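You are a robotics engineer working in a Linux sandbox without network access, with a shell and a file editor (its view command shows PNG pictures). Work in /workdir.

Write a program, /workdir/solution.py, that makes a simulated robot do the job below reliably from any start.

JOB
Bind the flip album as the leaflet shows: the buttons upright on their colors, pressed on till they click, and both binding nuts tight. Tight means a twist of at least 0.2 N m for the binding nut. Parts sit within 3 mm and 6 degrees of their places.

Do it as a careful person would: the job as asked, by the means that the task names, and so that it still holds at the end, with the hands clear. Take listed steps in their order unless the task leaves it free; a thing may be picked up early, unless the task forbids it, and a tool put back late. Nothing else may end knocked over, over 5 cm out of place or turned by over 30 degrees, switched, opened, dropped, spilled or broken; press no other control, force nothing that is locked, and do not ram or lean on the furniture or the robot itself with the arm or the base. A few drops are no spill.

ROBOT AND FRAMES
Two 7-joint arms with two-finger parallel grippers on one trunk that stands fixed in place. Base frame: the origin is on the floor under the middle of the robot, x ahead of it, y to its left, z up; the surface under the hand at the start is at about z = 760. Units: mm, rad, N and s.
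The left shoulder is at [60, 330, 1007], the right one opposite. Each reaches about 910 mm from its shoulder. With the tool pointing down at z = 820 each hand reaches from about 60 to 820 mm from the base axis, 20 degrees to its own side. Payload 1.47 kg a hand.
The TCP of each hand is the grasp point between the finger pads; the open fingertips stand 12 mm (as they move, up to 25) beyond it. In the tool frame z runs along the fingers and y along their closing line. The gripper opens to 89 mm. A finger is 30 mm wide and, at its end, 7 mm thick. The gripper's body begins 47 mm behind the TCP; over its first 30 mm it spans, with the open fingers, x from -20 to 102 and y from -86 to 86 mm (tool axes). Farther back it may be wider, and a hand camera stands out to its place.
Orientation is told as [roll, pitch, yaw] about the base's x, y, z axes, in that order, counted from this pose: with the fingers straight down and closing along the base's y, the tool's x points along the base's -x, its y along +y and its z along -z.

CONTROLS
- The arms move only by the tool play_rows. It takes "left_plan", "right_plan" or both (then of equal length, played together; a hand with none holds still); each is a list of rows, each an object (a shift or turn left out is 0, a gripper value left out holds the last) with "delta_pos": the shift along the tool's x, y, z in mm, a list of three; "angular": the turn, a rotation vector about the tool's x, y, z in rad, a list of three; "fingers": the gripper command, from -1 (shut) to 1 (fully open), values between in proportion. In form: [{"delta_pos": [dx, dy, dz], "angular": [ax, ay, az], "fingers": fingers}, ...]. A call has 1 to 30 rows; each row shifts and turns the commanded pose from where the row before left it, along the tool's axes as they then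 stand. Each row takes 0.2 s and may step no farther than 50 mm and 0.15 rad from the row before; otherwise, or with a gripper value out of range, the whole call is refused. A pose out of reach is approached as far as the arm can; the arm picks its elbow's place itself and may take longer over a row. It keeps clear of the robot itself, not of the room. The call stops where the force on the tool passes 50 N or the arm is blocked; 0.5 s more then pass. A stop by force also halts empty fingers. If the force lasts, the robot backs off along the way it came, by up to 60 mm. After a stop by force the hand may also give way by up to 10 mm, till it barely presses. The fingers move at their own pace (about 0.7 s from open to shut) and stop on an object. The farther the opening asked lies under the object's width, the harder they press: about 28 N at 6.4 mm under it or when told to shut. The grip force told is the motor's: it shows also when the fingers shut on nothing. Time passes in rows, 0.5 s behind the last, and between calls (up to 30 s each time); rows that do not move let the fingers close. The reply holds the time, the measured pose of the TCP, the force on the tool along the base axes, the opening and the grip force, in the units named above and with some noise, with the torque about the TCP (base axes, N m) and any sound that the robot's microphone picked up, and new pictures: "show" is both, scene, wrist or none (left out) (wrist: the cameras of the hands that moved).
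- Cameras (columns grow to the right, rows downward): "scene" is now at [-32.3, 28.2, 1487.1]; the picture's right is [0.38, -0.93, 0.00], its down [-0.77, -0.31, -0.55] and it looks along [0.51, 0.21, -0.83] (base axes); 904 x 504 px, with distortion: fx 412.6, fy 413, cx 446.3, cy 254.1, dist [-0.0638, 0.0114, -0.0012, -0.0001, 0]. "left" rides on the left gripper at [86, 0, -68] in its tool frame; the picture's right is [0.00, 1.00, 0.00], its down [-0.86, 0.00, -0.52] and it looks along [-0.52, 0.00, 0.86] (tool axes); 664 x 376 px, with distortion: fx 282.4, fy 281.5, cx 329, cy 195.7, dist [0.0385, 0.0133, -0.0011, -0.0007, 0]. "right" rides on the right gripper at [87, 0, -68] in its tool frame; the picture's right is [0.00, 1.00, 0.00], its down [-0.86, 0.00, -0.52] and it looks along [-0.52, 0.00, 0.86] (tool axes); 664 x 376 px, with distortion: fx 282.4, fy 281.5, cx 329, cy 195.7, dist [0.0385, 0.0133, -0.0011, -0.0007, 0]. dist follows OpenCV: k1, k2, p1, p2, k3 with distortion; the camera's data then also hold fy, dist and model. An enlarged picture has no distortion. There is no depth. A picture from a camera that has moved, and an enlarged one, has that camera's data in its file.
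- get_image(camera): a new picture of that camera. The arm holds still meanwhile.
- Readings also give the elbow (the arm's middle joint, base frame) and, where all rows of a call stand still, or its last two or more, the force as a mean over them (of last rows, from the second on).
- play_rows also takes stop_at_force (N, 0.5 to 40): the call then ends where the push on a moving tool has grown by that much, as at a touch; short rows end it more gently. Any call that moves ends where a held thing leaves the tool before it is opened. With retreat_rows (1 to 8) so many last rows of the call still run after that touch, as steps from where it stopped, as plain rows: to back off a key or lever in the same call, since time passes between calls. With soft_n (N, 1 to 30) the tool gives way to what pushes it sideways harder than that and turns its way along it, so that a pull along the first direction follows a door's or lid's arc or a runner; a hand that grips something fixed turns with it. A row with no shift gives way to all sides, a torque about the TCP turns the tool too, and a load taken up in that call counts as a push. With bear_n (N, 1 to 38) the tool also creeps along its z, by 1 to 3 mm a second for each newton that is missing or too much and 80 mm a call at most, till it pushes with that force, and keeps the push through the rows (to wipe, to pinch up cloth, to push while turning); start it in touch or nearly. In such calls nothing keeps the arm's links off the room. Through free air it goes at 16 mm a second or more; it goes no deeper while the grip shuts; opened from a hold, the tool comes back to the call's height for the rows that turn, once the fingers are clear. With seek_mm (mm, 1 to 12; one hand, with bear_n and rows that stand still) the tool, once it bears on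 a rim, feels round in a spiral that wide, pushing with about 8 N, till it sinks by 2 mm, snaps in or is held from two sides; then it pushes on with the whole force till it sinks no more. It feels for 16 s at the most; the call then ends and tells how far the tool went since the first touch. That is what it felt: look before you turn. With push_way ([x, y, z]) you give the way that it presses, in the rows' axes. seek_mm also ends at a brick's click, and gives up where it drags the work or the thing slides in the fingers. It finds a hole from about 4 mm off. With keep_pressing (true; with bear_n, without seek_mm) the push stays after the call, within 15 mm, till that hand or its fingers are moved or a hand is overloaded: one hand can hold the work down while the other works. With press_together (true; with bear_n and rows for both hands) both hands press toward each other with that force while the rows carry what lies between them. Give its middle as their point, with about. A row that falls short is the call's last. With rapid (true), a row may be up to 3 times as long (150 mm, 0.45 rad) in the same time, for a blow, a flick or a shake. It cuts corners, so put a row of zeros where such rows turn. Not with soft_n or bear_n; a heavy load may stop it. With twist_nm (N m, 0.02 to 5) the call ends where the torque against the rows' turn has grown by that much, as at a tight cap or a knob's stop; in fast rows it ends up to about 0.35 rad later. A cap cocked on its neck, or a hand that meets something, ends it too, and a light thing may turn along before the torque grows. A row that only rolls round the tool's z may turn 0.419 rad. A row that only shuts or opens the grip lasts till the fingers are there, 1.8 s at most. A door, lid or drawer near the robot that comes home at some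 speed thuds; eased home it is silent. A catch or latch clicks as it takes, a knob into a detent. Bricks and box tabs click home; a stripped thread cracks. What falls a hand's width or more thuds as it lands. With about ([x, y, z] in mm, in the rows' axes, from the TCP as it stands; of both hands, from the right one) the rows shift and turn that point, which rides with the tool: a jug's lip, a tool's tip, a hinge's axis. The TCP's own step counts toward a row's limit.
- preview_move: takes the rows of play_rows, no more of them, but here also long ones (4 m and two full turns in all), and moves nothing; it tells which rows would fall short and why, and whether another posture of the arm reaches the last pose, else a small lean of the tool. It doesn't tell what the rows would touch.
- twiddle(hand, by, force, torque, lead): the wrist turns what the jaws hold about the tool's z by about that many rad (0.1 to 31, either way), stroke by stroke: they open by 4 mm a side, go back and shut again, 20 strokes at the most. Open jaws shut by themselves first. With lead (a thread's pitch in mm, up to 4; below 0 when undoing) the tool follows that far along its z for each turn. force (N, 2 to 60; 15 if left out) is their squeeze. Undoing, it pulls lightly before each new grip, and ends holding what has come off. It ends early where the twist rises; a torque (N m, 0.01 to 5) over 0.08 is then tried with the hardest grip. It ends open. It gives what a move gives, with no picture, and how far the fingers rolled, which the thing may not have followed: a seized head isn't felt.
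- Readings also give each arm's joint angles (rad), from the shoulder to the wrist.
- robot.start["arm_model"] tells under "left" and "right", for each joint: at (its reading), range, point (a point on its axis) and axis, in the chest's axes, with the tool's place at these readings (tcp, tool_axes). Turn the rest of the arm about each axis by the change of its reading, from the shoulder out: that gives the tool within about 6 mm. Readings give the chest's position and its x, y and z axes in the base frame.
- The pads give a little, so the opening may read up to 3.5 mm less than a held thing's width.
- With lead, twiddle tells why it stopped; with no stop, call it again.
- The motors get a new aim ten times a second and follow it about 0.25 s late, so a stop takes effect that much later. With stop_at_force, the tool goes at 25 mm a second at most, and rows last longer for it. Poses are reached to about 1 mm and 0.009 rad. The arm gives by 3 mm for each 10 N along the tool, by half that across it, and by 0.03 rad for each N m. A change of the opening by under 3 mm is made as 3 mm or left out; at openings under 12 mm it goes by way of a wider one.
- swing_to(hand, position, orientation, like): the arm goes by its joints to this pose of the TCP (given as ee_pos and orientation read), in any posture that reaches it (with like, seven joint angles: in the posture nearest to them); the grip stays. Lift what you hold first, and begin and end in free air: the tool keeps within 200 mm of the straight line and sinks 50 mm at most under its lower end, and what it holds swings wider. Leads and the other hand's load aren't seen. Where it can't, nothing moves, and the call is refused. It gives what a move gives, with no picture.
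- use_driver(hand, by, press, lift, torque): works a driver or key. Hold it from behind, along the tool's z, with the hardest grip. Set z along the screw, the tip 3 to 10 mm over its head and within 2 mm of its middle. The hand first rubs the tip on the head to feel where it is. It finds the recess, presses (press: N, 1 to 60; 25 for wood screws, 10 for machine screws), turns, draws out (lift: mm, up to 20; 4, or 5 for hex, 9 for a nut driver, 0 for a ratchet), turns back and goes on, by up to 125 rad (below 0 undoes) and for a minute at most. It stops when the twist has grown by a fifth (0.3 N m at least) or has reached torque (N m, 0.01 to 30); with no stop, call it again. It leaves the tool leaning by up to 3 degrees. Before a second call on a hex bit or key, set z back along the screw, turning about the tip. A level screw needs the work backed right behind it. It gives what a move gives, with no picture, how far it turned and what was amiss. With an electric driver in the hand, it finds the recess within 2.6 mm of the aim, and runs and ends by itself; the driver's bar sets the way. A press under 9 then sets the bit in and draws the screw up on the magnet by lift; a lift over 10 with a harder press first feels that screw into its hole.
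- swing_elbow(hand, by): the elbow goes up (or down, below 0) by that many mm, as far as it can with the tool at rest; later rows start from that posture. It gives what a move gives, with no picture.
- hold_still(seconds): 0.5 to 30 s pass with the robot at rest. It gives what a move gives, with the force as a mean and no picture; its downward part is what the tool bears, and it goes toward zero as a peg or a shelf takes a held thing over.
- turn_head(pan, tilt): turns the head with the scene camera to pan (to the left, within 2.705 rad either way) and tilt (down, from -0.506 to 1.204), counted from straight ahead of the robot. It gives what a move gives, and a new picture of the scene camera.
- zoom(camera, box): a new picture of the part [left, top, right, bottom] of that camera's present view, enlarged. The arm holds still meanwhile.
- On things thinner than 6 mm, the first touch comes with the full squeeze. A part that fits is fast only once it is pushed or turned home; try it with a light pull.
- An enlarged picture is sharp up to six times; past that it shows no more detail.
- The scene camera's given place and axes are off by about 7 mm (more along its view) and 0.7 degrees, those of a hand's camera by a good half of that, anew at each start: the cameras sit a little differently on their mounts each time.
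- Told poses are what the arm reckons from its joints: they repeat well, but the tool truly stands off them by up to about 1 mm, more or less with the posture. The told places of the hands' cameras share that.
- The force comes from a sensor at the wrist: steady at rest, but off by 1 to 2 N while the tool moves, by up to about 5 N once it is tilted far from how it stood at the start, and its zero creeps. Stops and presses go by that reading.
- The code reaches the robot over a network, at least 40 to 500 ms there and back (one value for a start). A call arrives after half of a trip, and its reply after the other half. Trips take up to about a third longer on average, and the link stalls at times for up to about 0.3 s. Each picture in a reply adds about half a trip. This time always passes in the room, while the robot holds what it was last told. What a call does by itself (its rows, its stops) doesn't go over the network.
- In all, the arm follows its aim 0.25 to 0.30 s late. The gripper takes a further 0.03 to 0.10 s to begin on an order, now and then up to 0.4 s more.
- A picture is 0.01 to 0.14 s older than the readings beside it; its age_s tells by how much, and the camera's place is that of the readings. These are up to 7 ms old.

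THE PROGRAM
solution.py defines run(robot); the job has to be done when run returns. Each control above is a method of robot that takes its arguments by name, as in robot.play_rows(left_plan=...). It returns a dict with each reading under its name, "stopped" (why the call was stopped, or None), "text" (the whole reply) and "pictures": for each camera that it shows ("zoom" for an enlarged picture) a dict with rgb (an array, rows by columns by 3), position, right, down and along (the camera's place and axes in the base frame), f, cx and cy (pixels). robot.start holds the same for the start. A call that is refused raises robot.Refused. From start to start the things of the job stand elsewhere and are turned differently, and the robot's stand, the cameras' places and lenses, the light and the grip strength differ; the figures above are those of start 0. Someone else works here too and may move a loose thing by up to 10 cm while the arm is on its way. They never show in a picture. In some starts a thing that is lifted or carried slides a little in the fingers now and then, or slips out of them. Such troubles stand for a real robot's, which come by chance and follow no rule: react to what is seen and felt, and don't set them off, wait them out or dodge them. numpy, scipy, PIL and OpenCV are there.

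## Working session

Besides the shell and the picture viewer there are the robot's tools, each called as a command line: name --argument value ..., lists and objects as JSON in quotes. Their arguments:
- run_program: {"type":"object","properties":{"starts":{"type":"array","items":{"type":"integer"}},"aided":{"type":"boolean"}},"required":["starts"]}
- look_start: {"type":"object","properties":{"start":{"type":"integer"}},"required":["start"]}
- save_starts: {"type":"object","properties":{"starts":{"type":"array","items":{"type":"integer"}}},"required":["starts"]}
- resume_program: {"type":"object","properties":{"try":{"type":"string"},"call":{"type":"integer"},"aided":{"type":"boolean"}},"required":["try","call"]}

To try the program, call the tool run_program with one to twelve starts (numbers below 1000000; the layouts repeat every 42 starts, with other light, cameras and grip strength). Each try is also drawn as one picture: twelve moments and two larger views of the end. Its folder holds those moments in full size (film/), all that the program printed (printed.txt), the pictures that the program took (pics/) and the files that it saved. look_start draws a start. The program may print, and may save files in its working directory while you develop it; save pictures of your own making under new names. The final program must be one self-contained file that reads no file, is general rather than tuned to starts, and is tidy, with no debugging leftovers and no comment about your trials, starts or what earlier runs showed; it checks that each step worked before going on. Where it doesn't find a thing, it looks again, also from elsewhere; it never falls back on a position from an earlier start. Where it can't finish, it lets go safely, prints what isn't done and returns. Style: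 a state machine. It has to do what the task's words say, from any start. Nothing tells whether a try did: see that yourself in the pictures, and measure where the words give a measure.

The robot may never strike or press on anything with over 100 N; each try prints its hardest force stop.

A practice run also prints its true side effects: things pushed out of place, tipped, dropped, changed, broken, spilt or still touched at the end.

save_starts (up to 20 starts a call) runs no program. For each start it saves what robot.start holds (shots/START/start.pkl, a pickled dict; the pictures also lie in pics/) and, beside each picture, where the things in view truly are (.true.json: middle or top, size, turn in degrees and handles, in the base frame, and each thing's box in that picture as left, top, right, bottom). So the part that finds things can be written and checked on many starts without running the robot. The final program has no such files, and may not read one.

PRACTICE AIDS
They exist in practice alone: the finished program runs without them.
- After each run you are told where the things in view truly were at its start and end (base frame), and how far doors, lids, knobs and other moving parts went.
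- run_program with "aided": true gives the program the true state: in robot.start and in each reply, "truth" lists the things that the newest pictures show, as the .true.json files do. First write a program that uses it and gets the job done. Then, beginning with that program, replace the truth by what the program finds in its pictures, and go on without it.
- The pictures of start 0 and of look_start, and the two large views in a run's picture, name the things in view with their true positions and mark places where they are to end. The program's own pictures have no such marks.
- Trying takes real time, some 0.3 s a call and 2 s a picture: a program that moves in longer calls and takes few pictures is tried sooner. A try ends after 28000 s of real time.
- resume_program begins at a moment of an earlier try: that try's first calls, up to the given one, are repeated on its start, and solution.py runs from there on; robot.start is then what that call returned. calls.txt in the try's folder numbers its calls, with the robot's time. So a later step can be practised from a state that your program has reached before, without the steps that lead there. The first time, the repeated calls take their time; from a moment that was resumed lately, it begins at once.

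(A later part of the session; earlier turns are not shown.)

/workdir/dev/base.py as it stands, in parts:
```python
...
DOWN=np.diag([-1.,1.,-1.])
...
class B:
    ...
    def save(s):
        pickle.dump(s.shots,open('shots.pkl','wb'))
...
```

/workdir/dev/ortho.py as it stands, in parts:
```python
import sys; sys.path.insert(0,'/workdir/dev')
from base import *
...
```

run_program --starts '[0]'

```text
start 0: the program ran to its end; ended at 105 s after 96 calls; force stops 0; side effects: none; picture: runs/006_start0/film.png
truly, at the start (base frame, mm): spacer strip middle [387.0, -140.0, 778.0], turned -90.0 degrees; green album page middle [423.0, 345.0, 779.0], turned -90.0 degrees; spacer strip middle [431.0, -140.0, 778.0], turned -90.0 degrees; cream album page middle [527.0, 500.0, 779.0], turned -90.0 degrees; spacer strip middle [475.0, -140.0, 778.0], turned -90.0 degrees; purple album page middle [423.0, 15.0, 779.0], turned -90.0 degrees; spacer strip middle [519.0, -140.0, 778.0], turned -90.0 degrees; orange album page middle [423.0, 500.0, 779.0], turned -90.0 degrees; spacer strip middle [563.0, -140.0, 778.0], turned -90.0 degrees; album front cover middle [527.0, 345.0, 778.0], turned -90.0 degrees; washer middle [395.0, 210.0, 776.0], turned -90.0 degrees; washer middle [395.0, 150.0, 776.0], turned -90.0 degrees; pumpkin button middle [354.0, 18.0, 769.0], turned -111.0 degrees; ghost button middle [606.0, 75.0, 765.0], turned 5.0 degrees; cat button middle [552.0, -6.0, 771.0], turned 70.0 degrees; bat button middle [584.0, 306.0, 771.0], turned 86.0 degrees
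truly, at the end (base frame, mm): spacer strip middle [387.0, -140.0, 778.0], turned -90.0 degrees; green album page middle [423.0, 345.0, 779.0], turned -90.0 degrees; spacer strip middle [431.0, -140.0, 778.0], turned -90.0 degrees; cream album page middle [527.0, 500.0, 779.0], turned -90.0 degrees; spacer strip middle [475.0, -140.0, 778.0], turned -90.0 degrees; purple album page middle [423.0, 15.0, 779.0], turned -90.0 degrees; spacer strip middle [519.0, -140.0, 778.0], turned -90.0 degrees; orange album page middle [423.0, 500.0, 779.0], turned -90.0 degrees; spacer strip middle [563.0, -140.0, 778.0], turned -90.0 degrees; album front cover middle [527.0, 345.0, 778.0], turned -90.0 degrees; washer middle [395.0, 210.0, 776.0], turned -90.0 degrees; washer middle [395.0, 150.0, 776.0], turned -90.0 degrees; pumpkin button middle [354.0, 18.0, 769.0], turned -110.0 degrees; ghost button middle [606.0, 75.0, 765.0], turned 5.0 degrees; cat button middle [552.0, -6.0, 771.0], turned 70.0 degrees; bat button middle [584.0, 306.0, 771.0], turned 86.0 degrees
73.5 left touch -> [520.4, 40.2, 790.3] [-0.001, -0.004, 1.566] F [0.3, -0.4, 0.5] T [0.05, 0.03, 0.0] w 0.0 22.5 stopped in row 9 (left hand): the force on the tool changed by as much as was asked; the commanded pose now lies on the row's line, as far along as the tool got
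74.7 left held -> [520.3, 40.2, 790.3] [-0.001, -0.004, 1.566] F [0.2, -0.1, 0.5] T [0.04, 0.04, 0.0] w 0.0 22.5 None
78.2 left touch -> [520.3, 39.5, 790.3] [-0.002, -0.003, 1.565] F [-0.3, 0.8, 1.2] T [-0.05, -0.01, -0.01] w 0.0 23.0 stopped in row 9 (left hand): the force on the tool changed by as much as was asked; the commanded pose now lies on the row's line, as far along as the tool got
79.4 left held -> [520.3, 39.3, 790.3] [-0.002, -0.003, 1.565] F [-0.3, 0.3, 0.7] T [-0.04, -0.03, 0.0] w 0.0 23.4 None
84.7 left touch -> [520.1, 40.7, 787.7] [0.002, 0.009, 1.576] F [-0.5, -0.1, 0.8] T [0.02, -0.03, -0.01] w 57.6 0.0 stopped in row 11 (left hand): the force on the tool changed by as much as was asked; the commanded pose now lies on the row's line, as far along as the tool got
85.9 left held -> [520.2, 40.7, 787.7] [0.004, 0.009, 1.574] F [-0.4, 0.0, 0.7] T [0.0, -0.04, 0.0] w 57.6 0.1 None
```

```bash
cd /workdir; cat > dev/show.py <<'E'
import sys,pickle,numpy as np
from PIL import Image,ImageDraw
def grid(ims,cols=3,labels=None,out='/workdir/pics/m.png',w=None):
    ims=[Image.fromarray(i) for i in ims]
    if w: ims=[i.resize((w,int(i.height*w/i.width)),Image.LANCZOS) for i in ims]
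    W=max(i.width for i in ims);H=max(i.height for i in ims)
    M=Image.new('RGB',(W*cols,H*((len(ims)+cols-1)//cols)))
    for k,i in enumerate(ims):
        if labels: ImageDraw.Draw(i).text((3,3),str(labels[k]),fill=(0,255,255))
        M.paste(i,((k%cols)*W,(k//cols)*H))
    M.save(out)
if __name__=='__main__':
    sh=pickle.load(open(f'/workdir/runs/{sys.argv[1]}/shots.pkl','rb'))
    idx=[int(a) for a in sys.argv[3:]]
    grid([sh[i][1]['rgb'] for i in idx],int(sys.argv[2]),idx)
E
python3 dev/show.py 006_start0 3 1 7 15 19 23 25 33 35 37 39 41 43 45 47 49
```

```text
(no output)
```

View /workdir/pics/m.png

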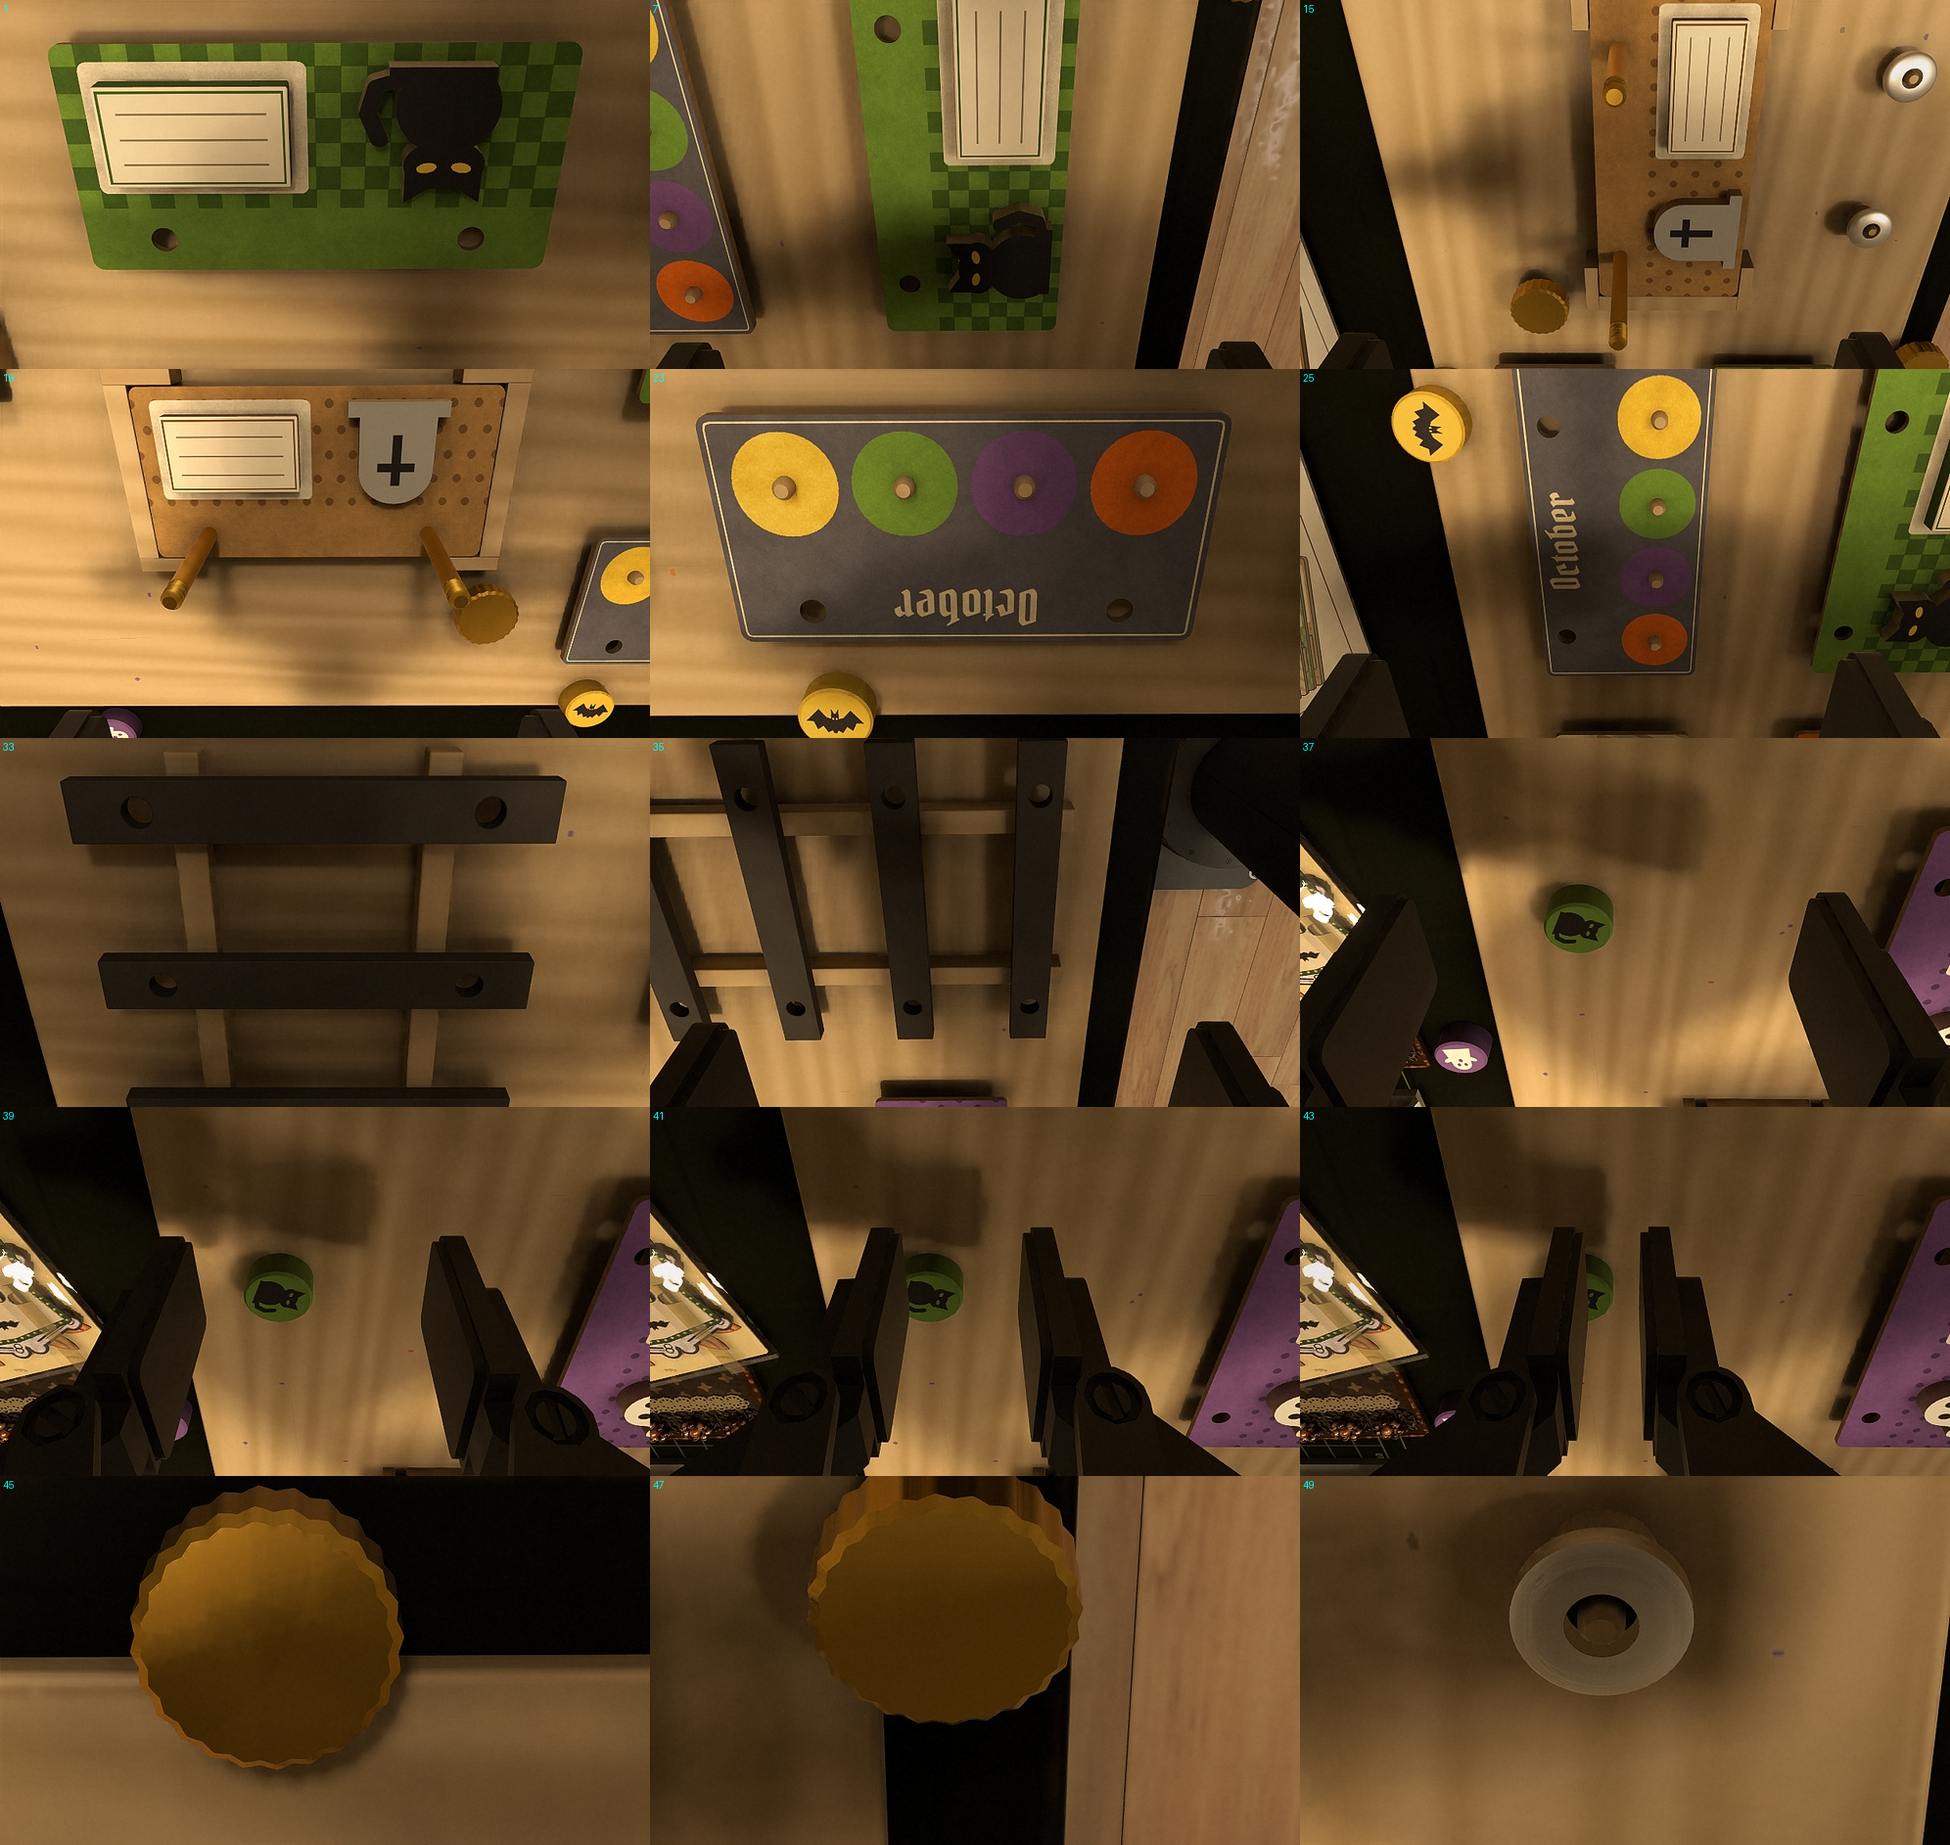

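```bash
cd /workdir; python3 - <<'E'
import sys; sys.path.insert(0,'dev')
from base import *
np.set_printoptions(precision=4,suppress=True,linewidth=200)
sh=pickle.load(open('runs/006_start0/shots.pkl','rb'))
for cam,p,l in sh[:16]:
    R=Rot.from_euler('xyz',l['left_orientation']).as_matrix()@DOWN
    print(R.T@(p['position']-l['left_ee_pos']),R.T@p['right'],R.T@p['along'],p['f'],p['cx'],p['cy'],p['position'])
for s in range(8):
    l=pickle.load(open(f'shots/{s}/start.pkl','rb'))
    for h in ('left','right'):
        p=l['pictures'][h]
        R=Rot.from_euler('xyz',l[h+'_orientation']).as_matrix()@DOWN
        print(s,h,R.T@(p['position']-l[h+'_ee_pos']),R.T@p['right'],R.T@p['along'],p['f'],p['cx'],p['cy'],p['rgb'].shape,p['dist'][:2])
print([pickle.load(open(f'shots/{s}/start.pkl','rb'))['pictures']['scene']['f'] for s in range(20)])
print([pickle.load(open(f'shots/{s}/start.pkl','rb'))['pictures']['left']['f'] for s in range(20)])
E
```

```text
[ 87.1023   0.6262 -66.839 ] [0.0009 1.     0.0005] [-0.5197  0.      0.8543] 282.4 329.0 195.7 [361.8 345.8 925.5]
[ 87.2016   0.426  -66.7387] [0.0007 1.     0.0005] [-0.5203 -0.0001  0.854 ] 659.4 336.0 287.0 [361.7 345.6 925.4]
[ 86.5662   0.3    -66.9733] [-0.0014  1.      0.0004] [-0.5163 -0.0011  0.8564] 282.4 329.0 195.7 [296.1 345.2 956.8]
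[ 86.566    0.3    -67.0733] [-0.0016  1.      0.0005] [-0.5159 -0.0013  0.8567] 908.1 333.2 124.6 [296.1 345.2 956.9]
[ 86.9097   0.6552 -66.7994] [-0.0017  1.      0.0004] [-0.5186 -0.0012  0.855 ] 282.4 329.0 195.7 [382.6 303.  936.5]
[ 87.1204   0.7302 -66.6993] [-0.0026  1.      0.0005] [-0.5187 -0.0018  0.855 ] 582.3 332.5 301.5 [382.4 302.9 936.4]
[ 86.1336   0.1067 -66.9861] [-0.0012  1.      0.0013] [-0.5171 -0.0017  0.8558] 282.4 329.0 195.7 [421.8 272.5 930.8]
[ 86.1336   0.1067 -66.9861] [-0.0019  1.      0.0013] [-0.5172 -0.0021  0.8558] 589.6 336.6 248.4 [421.8 272.5 930.8]
[ 85.9119  -0.1417 -66.6713] [-0.0019  0.9999  0.0004] [-0.5159 -0.0013  0.8566] 282.4 329.0 195.7 [465.9 306.4 937.3]
[ 86.0532  -0.1355 -66.6706] [-0.0028  1.      0.0005] [-0.5159 -0.0018  0.8566] 588.3 330.5 300.7 [466.  306.3 937.3]
[ 86.1691  -0.5558 -67.0737] [-0.0018  1.      0.0002] [-0.5154 -0.0011  0.857 ] 282.4 329.0 195.7 [487.3 345.5 934.7]
[ 86.1687  -0.4558 -67.0735] [-0.0029  1.      0.0002] [-0.5154 -0.0017  0.857 ] 698.2 331.6 296.5 [487.3 345.4 934.7]
[ 86.1332  -0.5698 -66.7437] [-0.002   1.     -0.0022] [-0.5151  0.0009  0.8572] 282.4 329.0 195.7 [560.5 179.4 950. ]
[ 85.9305  -0.9685 -66.7416] [-0.0016  1.     -0.0027] [-0.515   0.0015  0.8573] 498.2 332.3 266.5 [560.3 179.8 950. ]
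[ 86.0337   0.4838 -66.8292] [0.0001 1.     0.0011] [-0.5172 -0.0008  0.8559] 282.4 329.0 195.7 [494.1  99.8 961.8]
[ 86.0337   0.3838 -66.829 ] [0.0009 1.     0.0011] [-0.5172 -0.0005  0.8559] 547.6 333.3 245.9 [494.2  99.8 961.8]
0 left [ 86.9008   0.3262 -67.2   ] [0.     1.     0.0006] [-0.5175 -0.0004  0.8557] 282.4 329.0 195.7 (376, 664, 3) [0.0385 0.0133]
0 right [ 86.3365   0.1276 -67.9275] [-0.001   1.      0.0009] [-0.518  -0.0013  0.8555] 282.4 329.0 195.7 (376, 664, 3) [0.0385 0.0133]
1 left [ 86.966    0.3    -67.0741] [-0.      1.     -0.0012] [-0.5163  0.001   0.8564] 282.4 329.0 195.7 (376, 664, 3) [0.0385 0.0133]
1 right [ 86.6642   0.     -67.9735] [-0.0002  1.     -0.0013] [-0.5165  0.001   0.8563] 282.4 329.0 195.7 (376, 664, 3) [0.0385 0.0133]
2 left [ 86.3  -0.1 -67.3] [0.0004 1.     0.0001] [-0.518   0.0001  0.8554] 282.4 329.0 195.7 (376, 664, 3) [0.0385 0.0133]
2 right [ 86.6     -0.0732 -67.8   ] [ 0.0013  1.     -0.0011] [-0.518   0.0017  0.8554] 282.4 329.0 195.7 (376, 664, 3) [0.0385 0.0133]
3 left [ 87.2329   0.1    -67.1873] [0.0005 1.     0.0004] [-0.5152 -0.0001  0.857 ] 282.4 329.0 195.7 (376, 664, 3) [0.0385 0.0133]
3 right [ 86.4645   0.1411 -67.873 ] [-0.      1.      0.0007] [-0.5157 -0.0006  0.8568] 282.4 329.0 195.7 (376, 664, 3) [0.0385 0.0133]
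4 left [ 86.9989  -0.2464 -67.201 ] [ 0.0017  1.     -0.0004] [-0.5189  0.0012  0.8549] 282.4 329.0 195.7 (376, 664, 3) [0.0385 0.0133]
4 right [ 86.6358   0.2    -67.8269] [-0.0003  1.      0.0008] [-0.5192 -0.0009  0.8546] 282.4 329.0 195.7 (376, 664, 3) [0.0385 0.0133]
5 left [ 86.3   0.1 -66.9] [-0.0004  1.     -0.0005] [-0.5183  0.0003  0.8552] 282.4 329.0 195.7 (376, 664, 3) [0.0385 0.0133]
5 right [ 86.6319  -0.2056 -67.7869] [0.0003 1.     0.0005] [-0.5183 -0.0002  0.8552] 282.4 329.0 195.7 (376, 664, 3) [0.0385 0.0133]
6 left [ 86.1665   0.2615 -67.0721] [0.0003 1.     0.0013] [-0.5177 -0.001   0.8555] 282.4 329.0 195.7 (376, 664, 3) [0.0385 0.0133]
6 right [ 86.6002  -0.2308 -67.9996] [-0.001   1.     -0.0001] [-0.5183 -0.0005  0.8552] 282.4 329.0 195.7 (376, 664, 3) [0.0385 0.0133]
7 left [ 87.2   0.  -67.3] [-0.0006  1.      0.0003] [-0.5169 -0.0005  0.8561] 282.4 329.0 195.7 (376, 664, 3) [0.0385 0.0133]
7 right [ 86.6006   0.2478 -67.7999] [-0.0011  1.      0.0015] [-0.5178 -0.0018  0.8555] 282.4 329.0 195.7 (376, 664, 3) [0.0385 0.0133]
[412.6, 458.5, 421.3, 362.4, 417.9, 434.3, 429.9, 340.6, 414.8, 345.1, 447.5, 390.7, 434.6, 420.3, 424.0, 431.3, 414.7, 357.8, 363.1, 380.4]
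[282.4, 282.4, 282.4, 282.4, 282.4, 282.4, 282.4, 282.4, 282.4, 282.4, 282.4, 282.4, 282.4, 282.4, 282.4, 282.4, 282.4, 282.4, 282.4, 282.4]
```

```bash
cd /workdir; cat > dev/fit0.py <<'E'
import sys; sys.path.insert(0,'/workdir/dev')
from base import *
from scipy.optimize import least_squares
from scipy.ndimage import map_coordinates
np.set_printoptions(precision=3,suppress=True,linewidth=200)
def rot(v): return Rot.from_rotvec(v).as_matrix()
TILT=np.arcsin(0.5175)
MR=np.array([[0,1,0],[-np.cos(TILT),0,-np.sin(TILT)],[-np.sin(TILT),0,np.cos(TILT)]]).T
MP=np.array([86.6,0,-67.])
class V:
    def __init__(s,shot,src='cam'):
        cam,p,l=shot; s.p=p; s.rgb=p['rgb']; s.img=cv2.GaussianBlur(p['rgb'].astype(np.float32),(0,0),1.0)
        if src=='cam' or cam=='scene':
            M=np.array([p['right'],p['down'],p['along']]).T; U,_,W=np.linalg.svd(M); M=U@W
            s.Rt=M@MR.T; s.pt=p['position']-s.Rt@MP
        else:
            s.Rt=Rot.from_euler('xyz',l[cam+'_orientation']).as_matrix()@DOWN; s.pt=np.array(l[cam+'_ee_pos'])
        s.l=l
    def cam(s,e): return s.Rt@rot(e[3:6])@MR, s.pt+s.Rt@(MP+e[:3])
    def proj(s,P,e):
        R,c=s.cam(e); d=(P-c)@R
        return d[...,:2]/d[...,2:]*s.p['f']+[s.p['cx'],s.p['cy']]
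    def find(s,P,T,e,reach):
        uv=s.proj(P,e); t=s.proj(P+0.01*T,e)-uv; t/=np.linalg.norm(t,axis=1)[:,None]; n=np.c_[t[:,1],-t[:,0]]
        k=np.arange(-reach-1,reach+1.01,0.5)
        prof=0
        for a in (-1.5,0,1.5):
            q=(uv[:,None]+k[None,:,None]*n[:,None]+a*t[:,None]).astype(np.float32)
            prof=prof+cv2.remap(s.img,q[...,0],q[...,1],cv2.INTER_CUBIC,borderMode=cv2.BORDER_REPLICATE)/3
        g=np.linalg.norm(prof[:,2:]-prof[:,:-2],axis=2); kk=k[1:-1]
        pk=(g[:,1:-1]>=g[:,:-2])&(g[:,1:-1]>=g[:,2:])
        sc=g[:,1:-1]*pk*np.exp(-0.5*(kk[1:-1]/(0.7*reach))**2); j=sc.argmax(1)+1; i=np.arange(len(P))
        a,b,c=g[i,j-1],g[i,j],g[i,j+1]; off=kk[j]+0.5*0.5*(a-c)/np.minimum(a-2*b+c,-1e-6)
        H,W=s.rgb.shape[:2]
        ok=(sc.max(1)>2.5)&(uv[:,0]>3)&(uv[:,1]>3)&(uv[:,0]<W-4)&(uv[:,1]<H-4)
        return uv+off[:,None]*n,n,ok
    def draw(s,P,e,im=None,col=(0,255,255),sc=1):
        im=cv2.resize(s.rgb,None,fx=sc,fy=sc,interpolation=cv2.INTER_CUBIC) if im is None else im
        for u,v in s.proj(P,e):
            if abs(u)<1e4 and abs(v)<1e4: cv2.circle(im,(int(((u+.5)*sc-.5)*16),int(((v+.5)*sc-.5)*16)),12,col,-1,cv2.LINE_AA,4)
        return im
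    def ortho(s,e,c,hx,hy,res):
        xs=c[0]+np.arange(hx,-hx-1e-6,-res); ys=c[1]+np.arange(hy,-hy-1e-6,-res)
        P=np.stack(np.broadcast_arrays(xs[:,None],ys[None,:],float(c[2])),-1); uv=s.proj(P,e).astype(np.float32)
        return cv2.remap(s.rgb,uv[...,0],uv[...,1],cv2.INTER_CUBIC)
def circle(c,r,n=24):
    a=np.arange(n)*2*np.pi/n
    return np.c_[c[0]+r*np.cos(a),c[1]+r*np.sin(a),a*0+c[2]],np.c_[-np.sin(a),np.cos(a),a*0]
def seg(a,b,n):
    a=np.array(a,float);b=np.array(b,float); t=(np.arange(n)+.5)/n
    return a+t[:,None]*(b-a),np.tile((b-a)/np.linalg.norm(b-a),(n,1))
def rect(hx,hy,z,m=4,c=(0,0),n=(14,28)):
    x,y=c
    return cat([seg([x+hx,y-hy+m,z],[x+hx,y+hy-m,z],n[1]),seg([x+hx-m,y+hy,z],[x-hx+m,y+hy,z],n[0]),seg([x-hx,y+hy-m,z],[x-hx,y-hy+m,z],n[1]),seg([x-hx+m,y-hy,z],[x+hx-m,y-hy,z],n[0])])
def cat(l): return np.vstack([a for a,b in l]),np.vstack([b for a,b in l])
def solve(views,model,x0,reaches=(25,15,8,4,3,3),prior=None,verbose=True):
    """model(x,i,view)->P,T,e"""
    x=np.array(x0,float)
    for reach in reaches:
        obs=[]
        for i,v in enumerate(views):
            P,T,e=model(x,i,v); obs.append(v.find(P,T,e,reach))
        def res(x):
            r=[]
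            for i,(v,(q,n,ok)) in enumerate(zip(views,obs)):
                P,T,e=model(x,i,v); r.append(((v.proj(P,e)-q)*n).sum(1)[ok])
            if prior: r.append(prior(x))
            return np.concatenate(r)
        s=least_squares(res,x,loss='cauchy',f_scale=max(0.4,reach/5),x_scale='jac',max_nfev=15); x=s.x
    if verbose: print('median px',np.median(np.abs(s.fun)),'inl',np.mean(np.abs(s.fun)<1))
    return x
E
cat > dev/t1.py <<'E'
from fit0 import *
from show import grid
sh=pickle.load(open('/workdir/runs/006_start0/shots.pkl','rb'))
def page(d):
    return cat([rect(29,60,0),circle([d[0],40,0],d[1]),circle([d[0],-40,0],d[1])])
for src in ('cam','ee'):
    vs=[V(sh[i],src) for i in (1,3,5,7,9,11)]
    def model(x,i,v):
        P,T=page(x[12:]); R=rot(x[9:12]); return P@R.T+x[6:9],T@R.T,x[:6]
    x=solve(vs,model,[0,0,0,0,0,0,423,345,778,0,0,0,21,3.6],reaches=(30,30,15,8,4,3,3))
    print(src,x[:3],x[3:6]*1000,x[6:9],x[9:12]*1000,x[12:])
    for v in vs:
        y=solve([v],lambda y,i,v:model(np.r_[x[:6],y,x[12:]],i,v),x[6:12],reaches=(6,3,2),verbose=False)
        print('   ',y[:3],y[3:]*1000)
    np.save(f'e_{src}.npy',x[:6])
grid([v.draw(model(x,0,v)[0],x[:6]) for v in vs],3)
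E
cd dev; python3 t1.py
```

```text
median px 0.1215513553564471 inl 0.9959514170040485
cam [ -3.065   3.507 -17.809] [ 2.93  -0.278  4.427] [422.792 345.095 793.139] [-0.693 -1.756 -0.709] [19.991  3.422]
    [422.757 345.102 793.146] [-1.039 -2.443 -0.802]
    [422.805 345.084 793.097] [-0.381 -1.544 -0.588]
    [422.763 345.156 793.343] [-4.92  -1.901 -2.727]
    [422.792 345.127 793.222] [-1.004 -0.599 -0.909]
    [422.766 345.236 793.003] [-0.917 -1.512 -0.418]
    [422.789 345.025 793.094] [-0.788  0.963 -0.751]
median px 0.2825922055311848 inl 0.8596491228070176
ee [-3.513  3.52  -6.43 ] [ 1.915  3.074 10.472] [422.887 344.547 781.55 ] [ 1.031  1.247 -5.385] [19.997  3.423]
    [422.819 344.516 781.633] [ 0.413  4.205 -7.549]
    [422.927 344.525 781.472] [ 1.071 -0.042 -5.154]
    [423.379 344.86  782.003] [-7.175  2.535 -6.085]
    [422.796 344.617 781.634] [-4.     1.506 -5.075]
    [422.953 344.782 781.875] [-3.018 -1.856 -3.604]
    [422.95  344.526 781.594] [-2.015  0.031 -3.913]
```

View /workdir/pics/m.png

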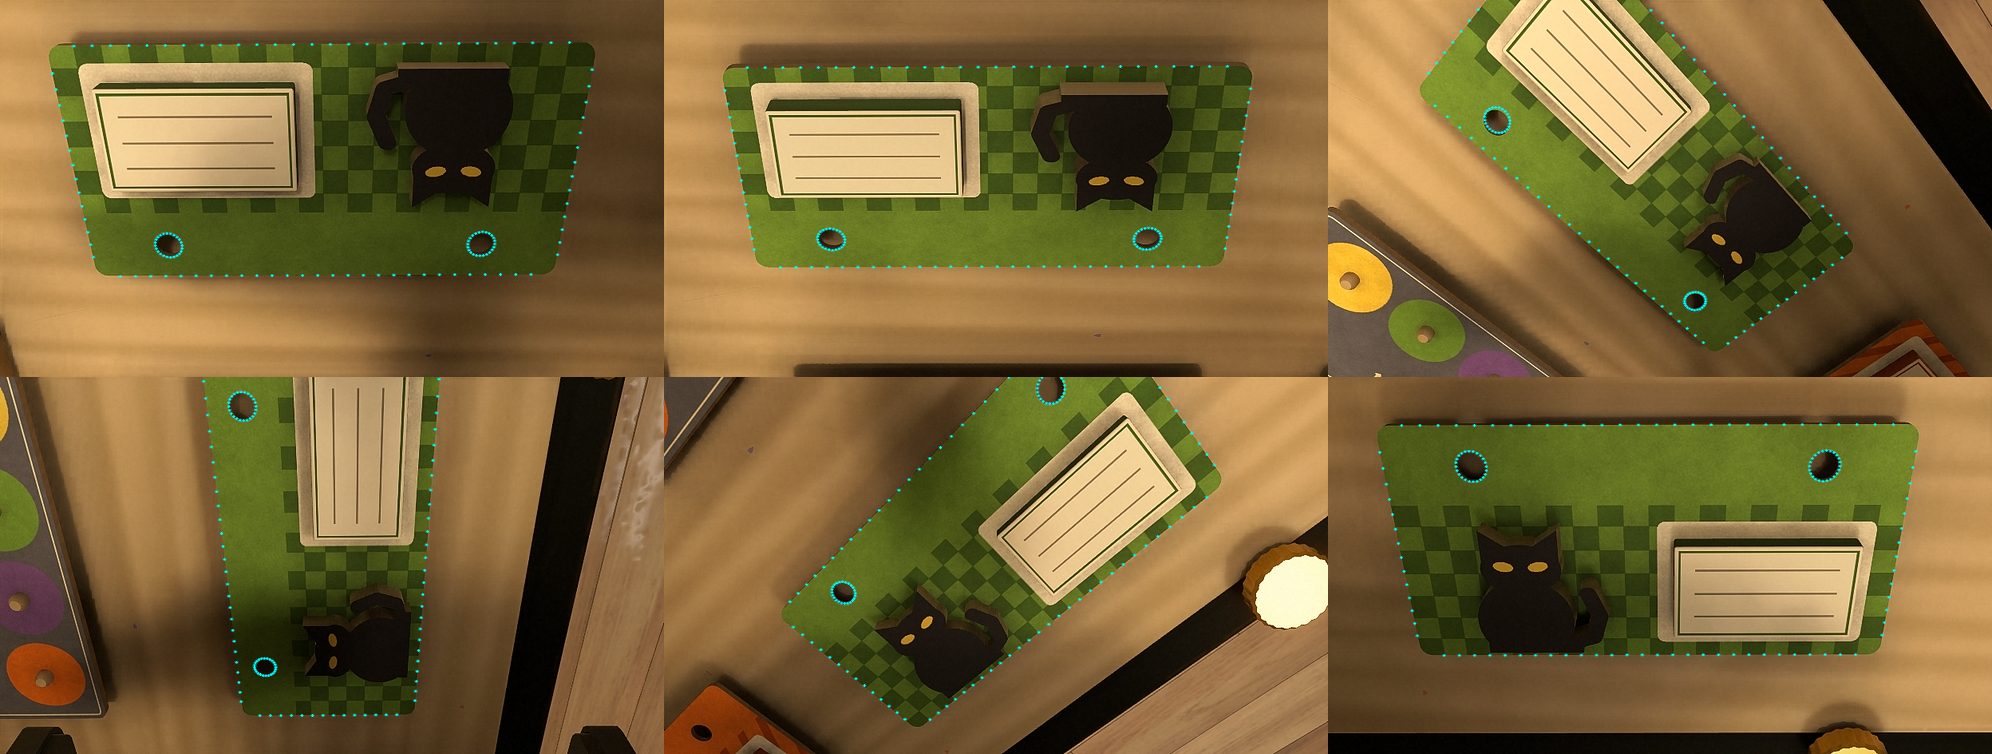

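```bash
cd /workdir/dev; cat > t2.py <<'E'
from fit0 import *
from show import grid
sh=pickle.load(open('/workdir/runs/006_start0/shots.pkl','rb'))
e=np.load('e_cam.npy'); e[2]+=793.139-778; np.save('e0.npy',e)
def fitp(idx,shape,x0,d0,reaches=(8,5,3,3,2),name='',lock=False):
    vs=[V(sh[i]) for i in idx]
    def model(x,i,v):
        P,T=shape(x[6:],v); R=rot(x[3:6]); return P@R.T+x[:3],T@R.T,e
    x=solve(vs,model,list(x0)+[0,0,0]+list(d0),reaches=reaches,prior=(lambda x:x[3:6]*1e4) if lock else None)
    print(name,x[:3],x[3:6]*1000,x[6:])
    return [v.draw(model(x,0,v)[0],e) for v in vs]
ims=[]
ims+=fitp([23,25],lambda d,v:cat([rect(29,60,0),circle([20,40,0],3.4),circle([20,-40,0],3.4)]+[circle([d[0],k*d[1],0],d[2]) for k in (-1.5,-.5,.5,1.5)]+[circle([d[0],k*d[1],d[3]],d[4],12) for k in (-1.5,-.5,.5,1.5)]),[527,345,778],[-12,28,12.5,4,1.7],name='cover')
ims+=fitp([1,3,5,7,9,11],lambda d,v:cat([rect(29,60,0),rect(d[0],d[1],0,3,(d[2],d[3])),rect(d[4],d[5],d[6],1,(d[2],d[3]))]),[423,345,778],[16.5,26.5,-8,-27,12.5,22.5,5],name='green')[:1]
def posts(d,v):
    out=[]
    c=v.cam(e)[1]-np.array([495,180,778])
    for s in (1,-1):
        p=np.array([20,40*s,0.]); u=(c-p)[:2]; L=np.linalg.norm(u); u/=L; w=np.array([-u[1],u[0]]); r=d[0]
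        for k in (1,-1):
            q=np.r_[p[:2]+u*r*r/L+k*w*r*np.sqrt(1-r*r/L/L),0]; out.append(seg(q+[0,0,8],q+[0,0,45],10))
        out.append(circle(p+[0,0,d[1]],d[2],12))
    return out
ims+=fitp([13,15,17,19,21],lambda d,v:cat([rect(29,60,0),rect(16.5,26.5,0,3,(-8,-27))]+posts(d,v)),[490,180,778],[3,57,2],name='jig',reaches=(20,12,8,5,3,3,2))
ims+=fitp([33,35],lambda d,v:cat([rect(7,56,0,1,n=(4,28)),circle([0,40,0],d[0]),circle([0,-40,0],d[0])]),[431,-140,781],[3.4],name='spacer')
grid(ims[:9],3)
E
python3 t2.py
```

```text
median px 0.37752744700499496 inl 0.7995867768595041
cover [528.081 345.146 777.217] [-1.686 81.049 -1.238] [-14.298  28.107  12.432   4.002   1.612]
median px 0.2289820077522975 inl 0.8843283582089553
green [422.808 345.052 777.962] [ 0.643 -2.269 -0.463] [ 16.671  26.688  -7.658 -26.77   12.403  22.522   5.364]
median px 0.6178776497793079 inl 0.6951754385964912
jig [489.28  179.264 782.703] [41.702 10.213 31.144] [ 3.588 57.266  0.56 ]
median px 0.213284427851808 inl 0.880184331797235
spacer [ 430.5   -139.663  781.767] [ -0.81  -19.067  -0.955] [3.548]
```

View /workdir/pics/m.png

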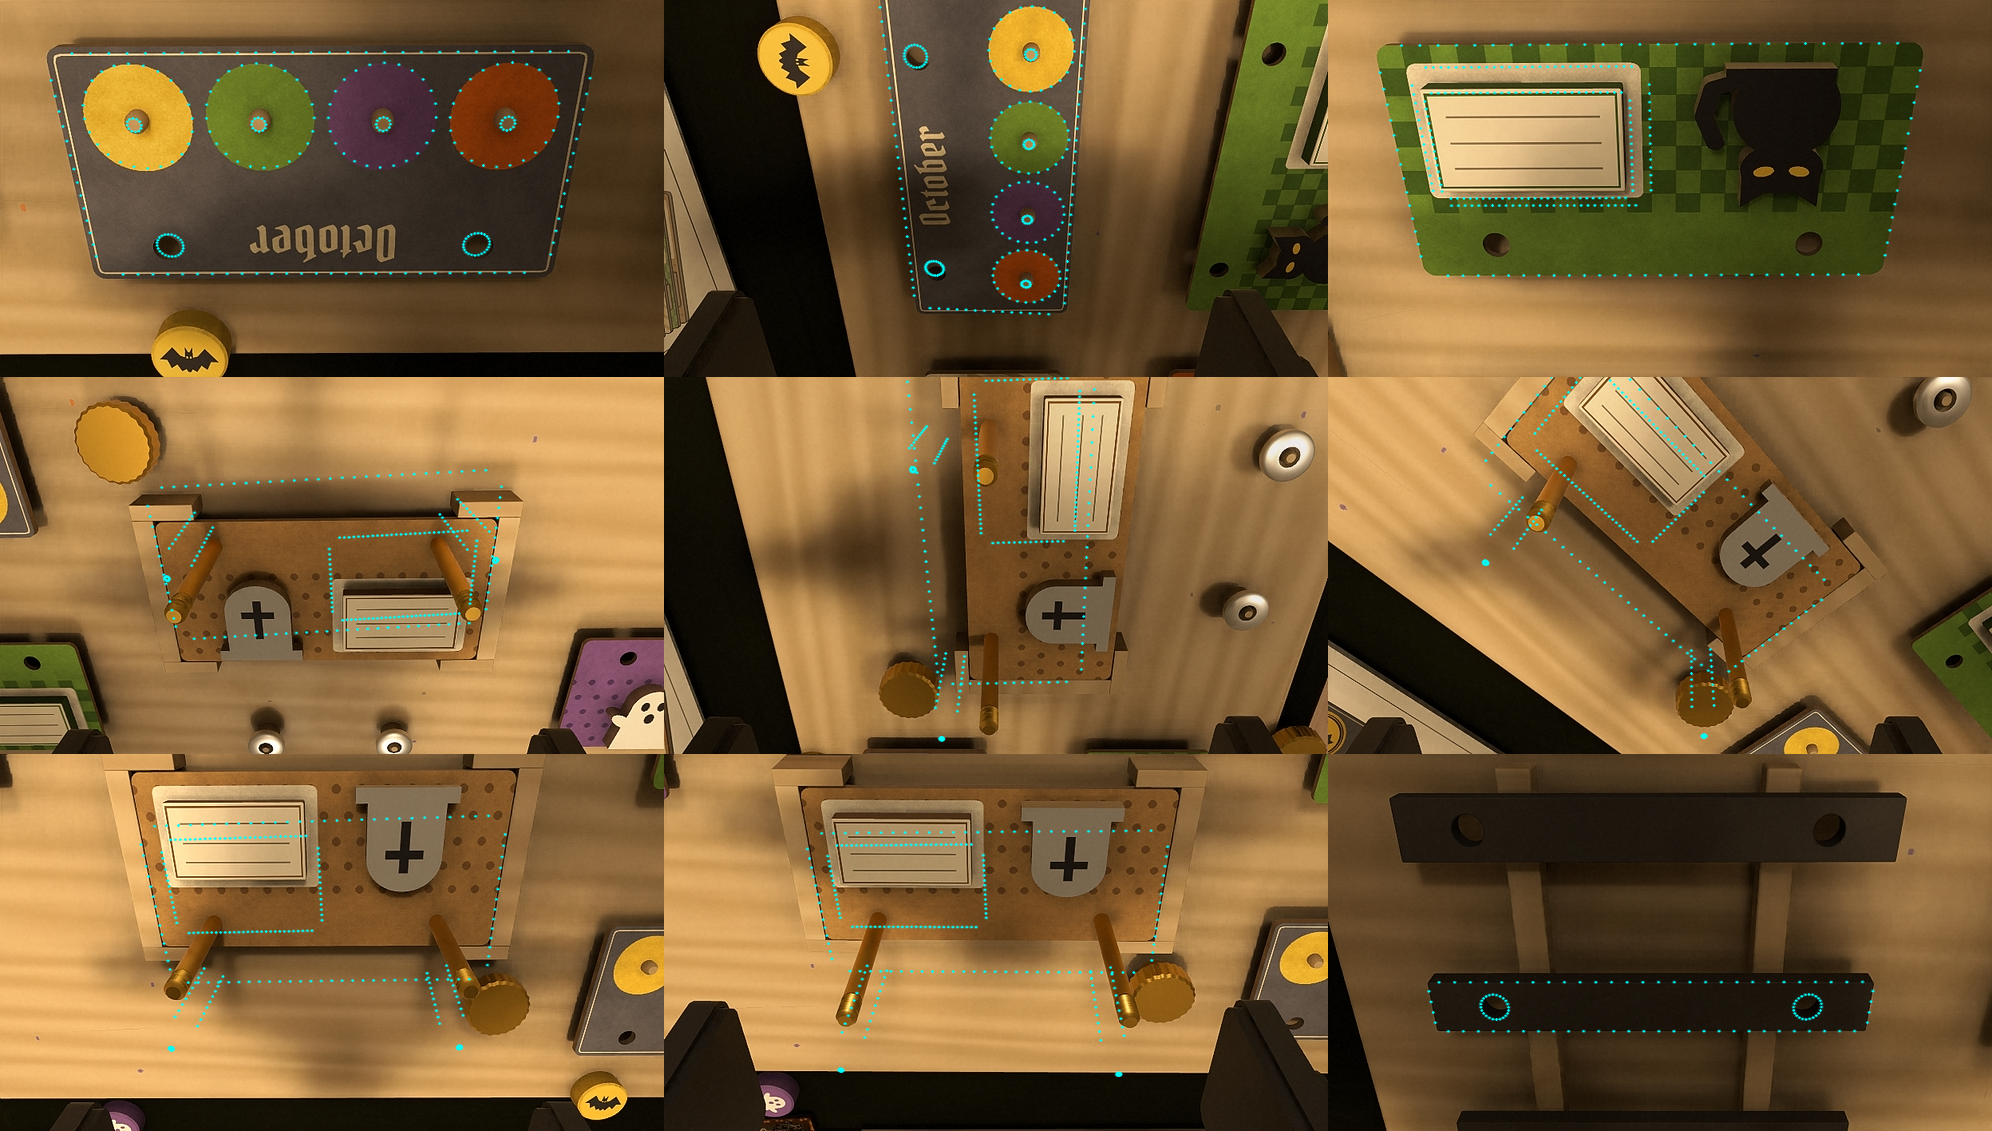

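```bash
cd /workdir/dev; cat >> fit0.py <<'E'
def gridded(v,e,c,hx,hy,res,step=10,gain=1.0):
    im=np.clip(v.ortho(e,c,hx,hy,res)*gain,0,255).astype(np.uint8); ov=im.copy()
    for x in range(-int(hx//step)*step,int(hx)+1,step):
        r=int(round((hx-x)/res)); cv2.line(ov,(0,r),(im.shape[1],r),(0,255,255),1); cv2.putText(im,str(x),(0,r),0,0.4,(255,255,255))
    for y in range(-int(hy//step)*step,int(hy)+1,step):
        r=int(round((hy-y)/res)); cv2.line(ov,(r,0),(r,im.shape[0]),(0,255,255),1); cv2.putText(im,str(y),(r,12),0,0.4,(255,255,255))
    return cv2.addWeighted(im,0.7,ov,0.3,0)
E
cat > t3.py <<'E'
from fit0 import *
from show import grid
sh=pickle.load(open('/workdir/runs/006_start0/shots.pkl','rb'))
e=np.load('e0.npy')
ims=[gridded(V(sh[i]),e,c,42,75,0.16,gain=1.3) for i,c in ((23,[526.8,345.1,778]),(19,[474.8,180.2,778]),(1,[422.8,345.1,778]),(1,[422.8,345.1,783]))]
grid(ims,2)
E
python3 t3.py
```

```text
(no output)
```

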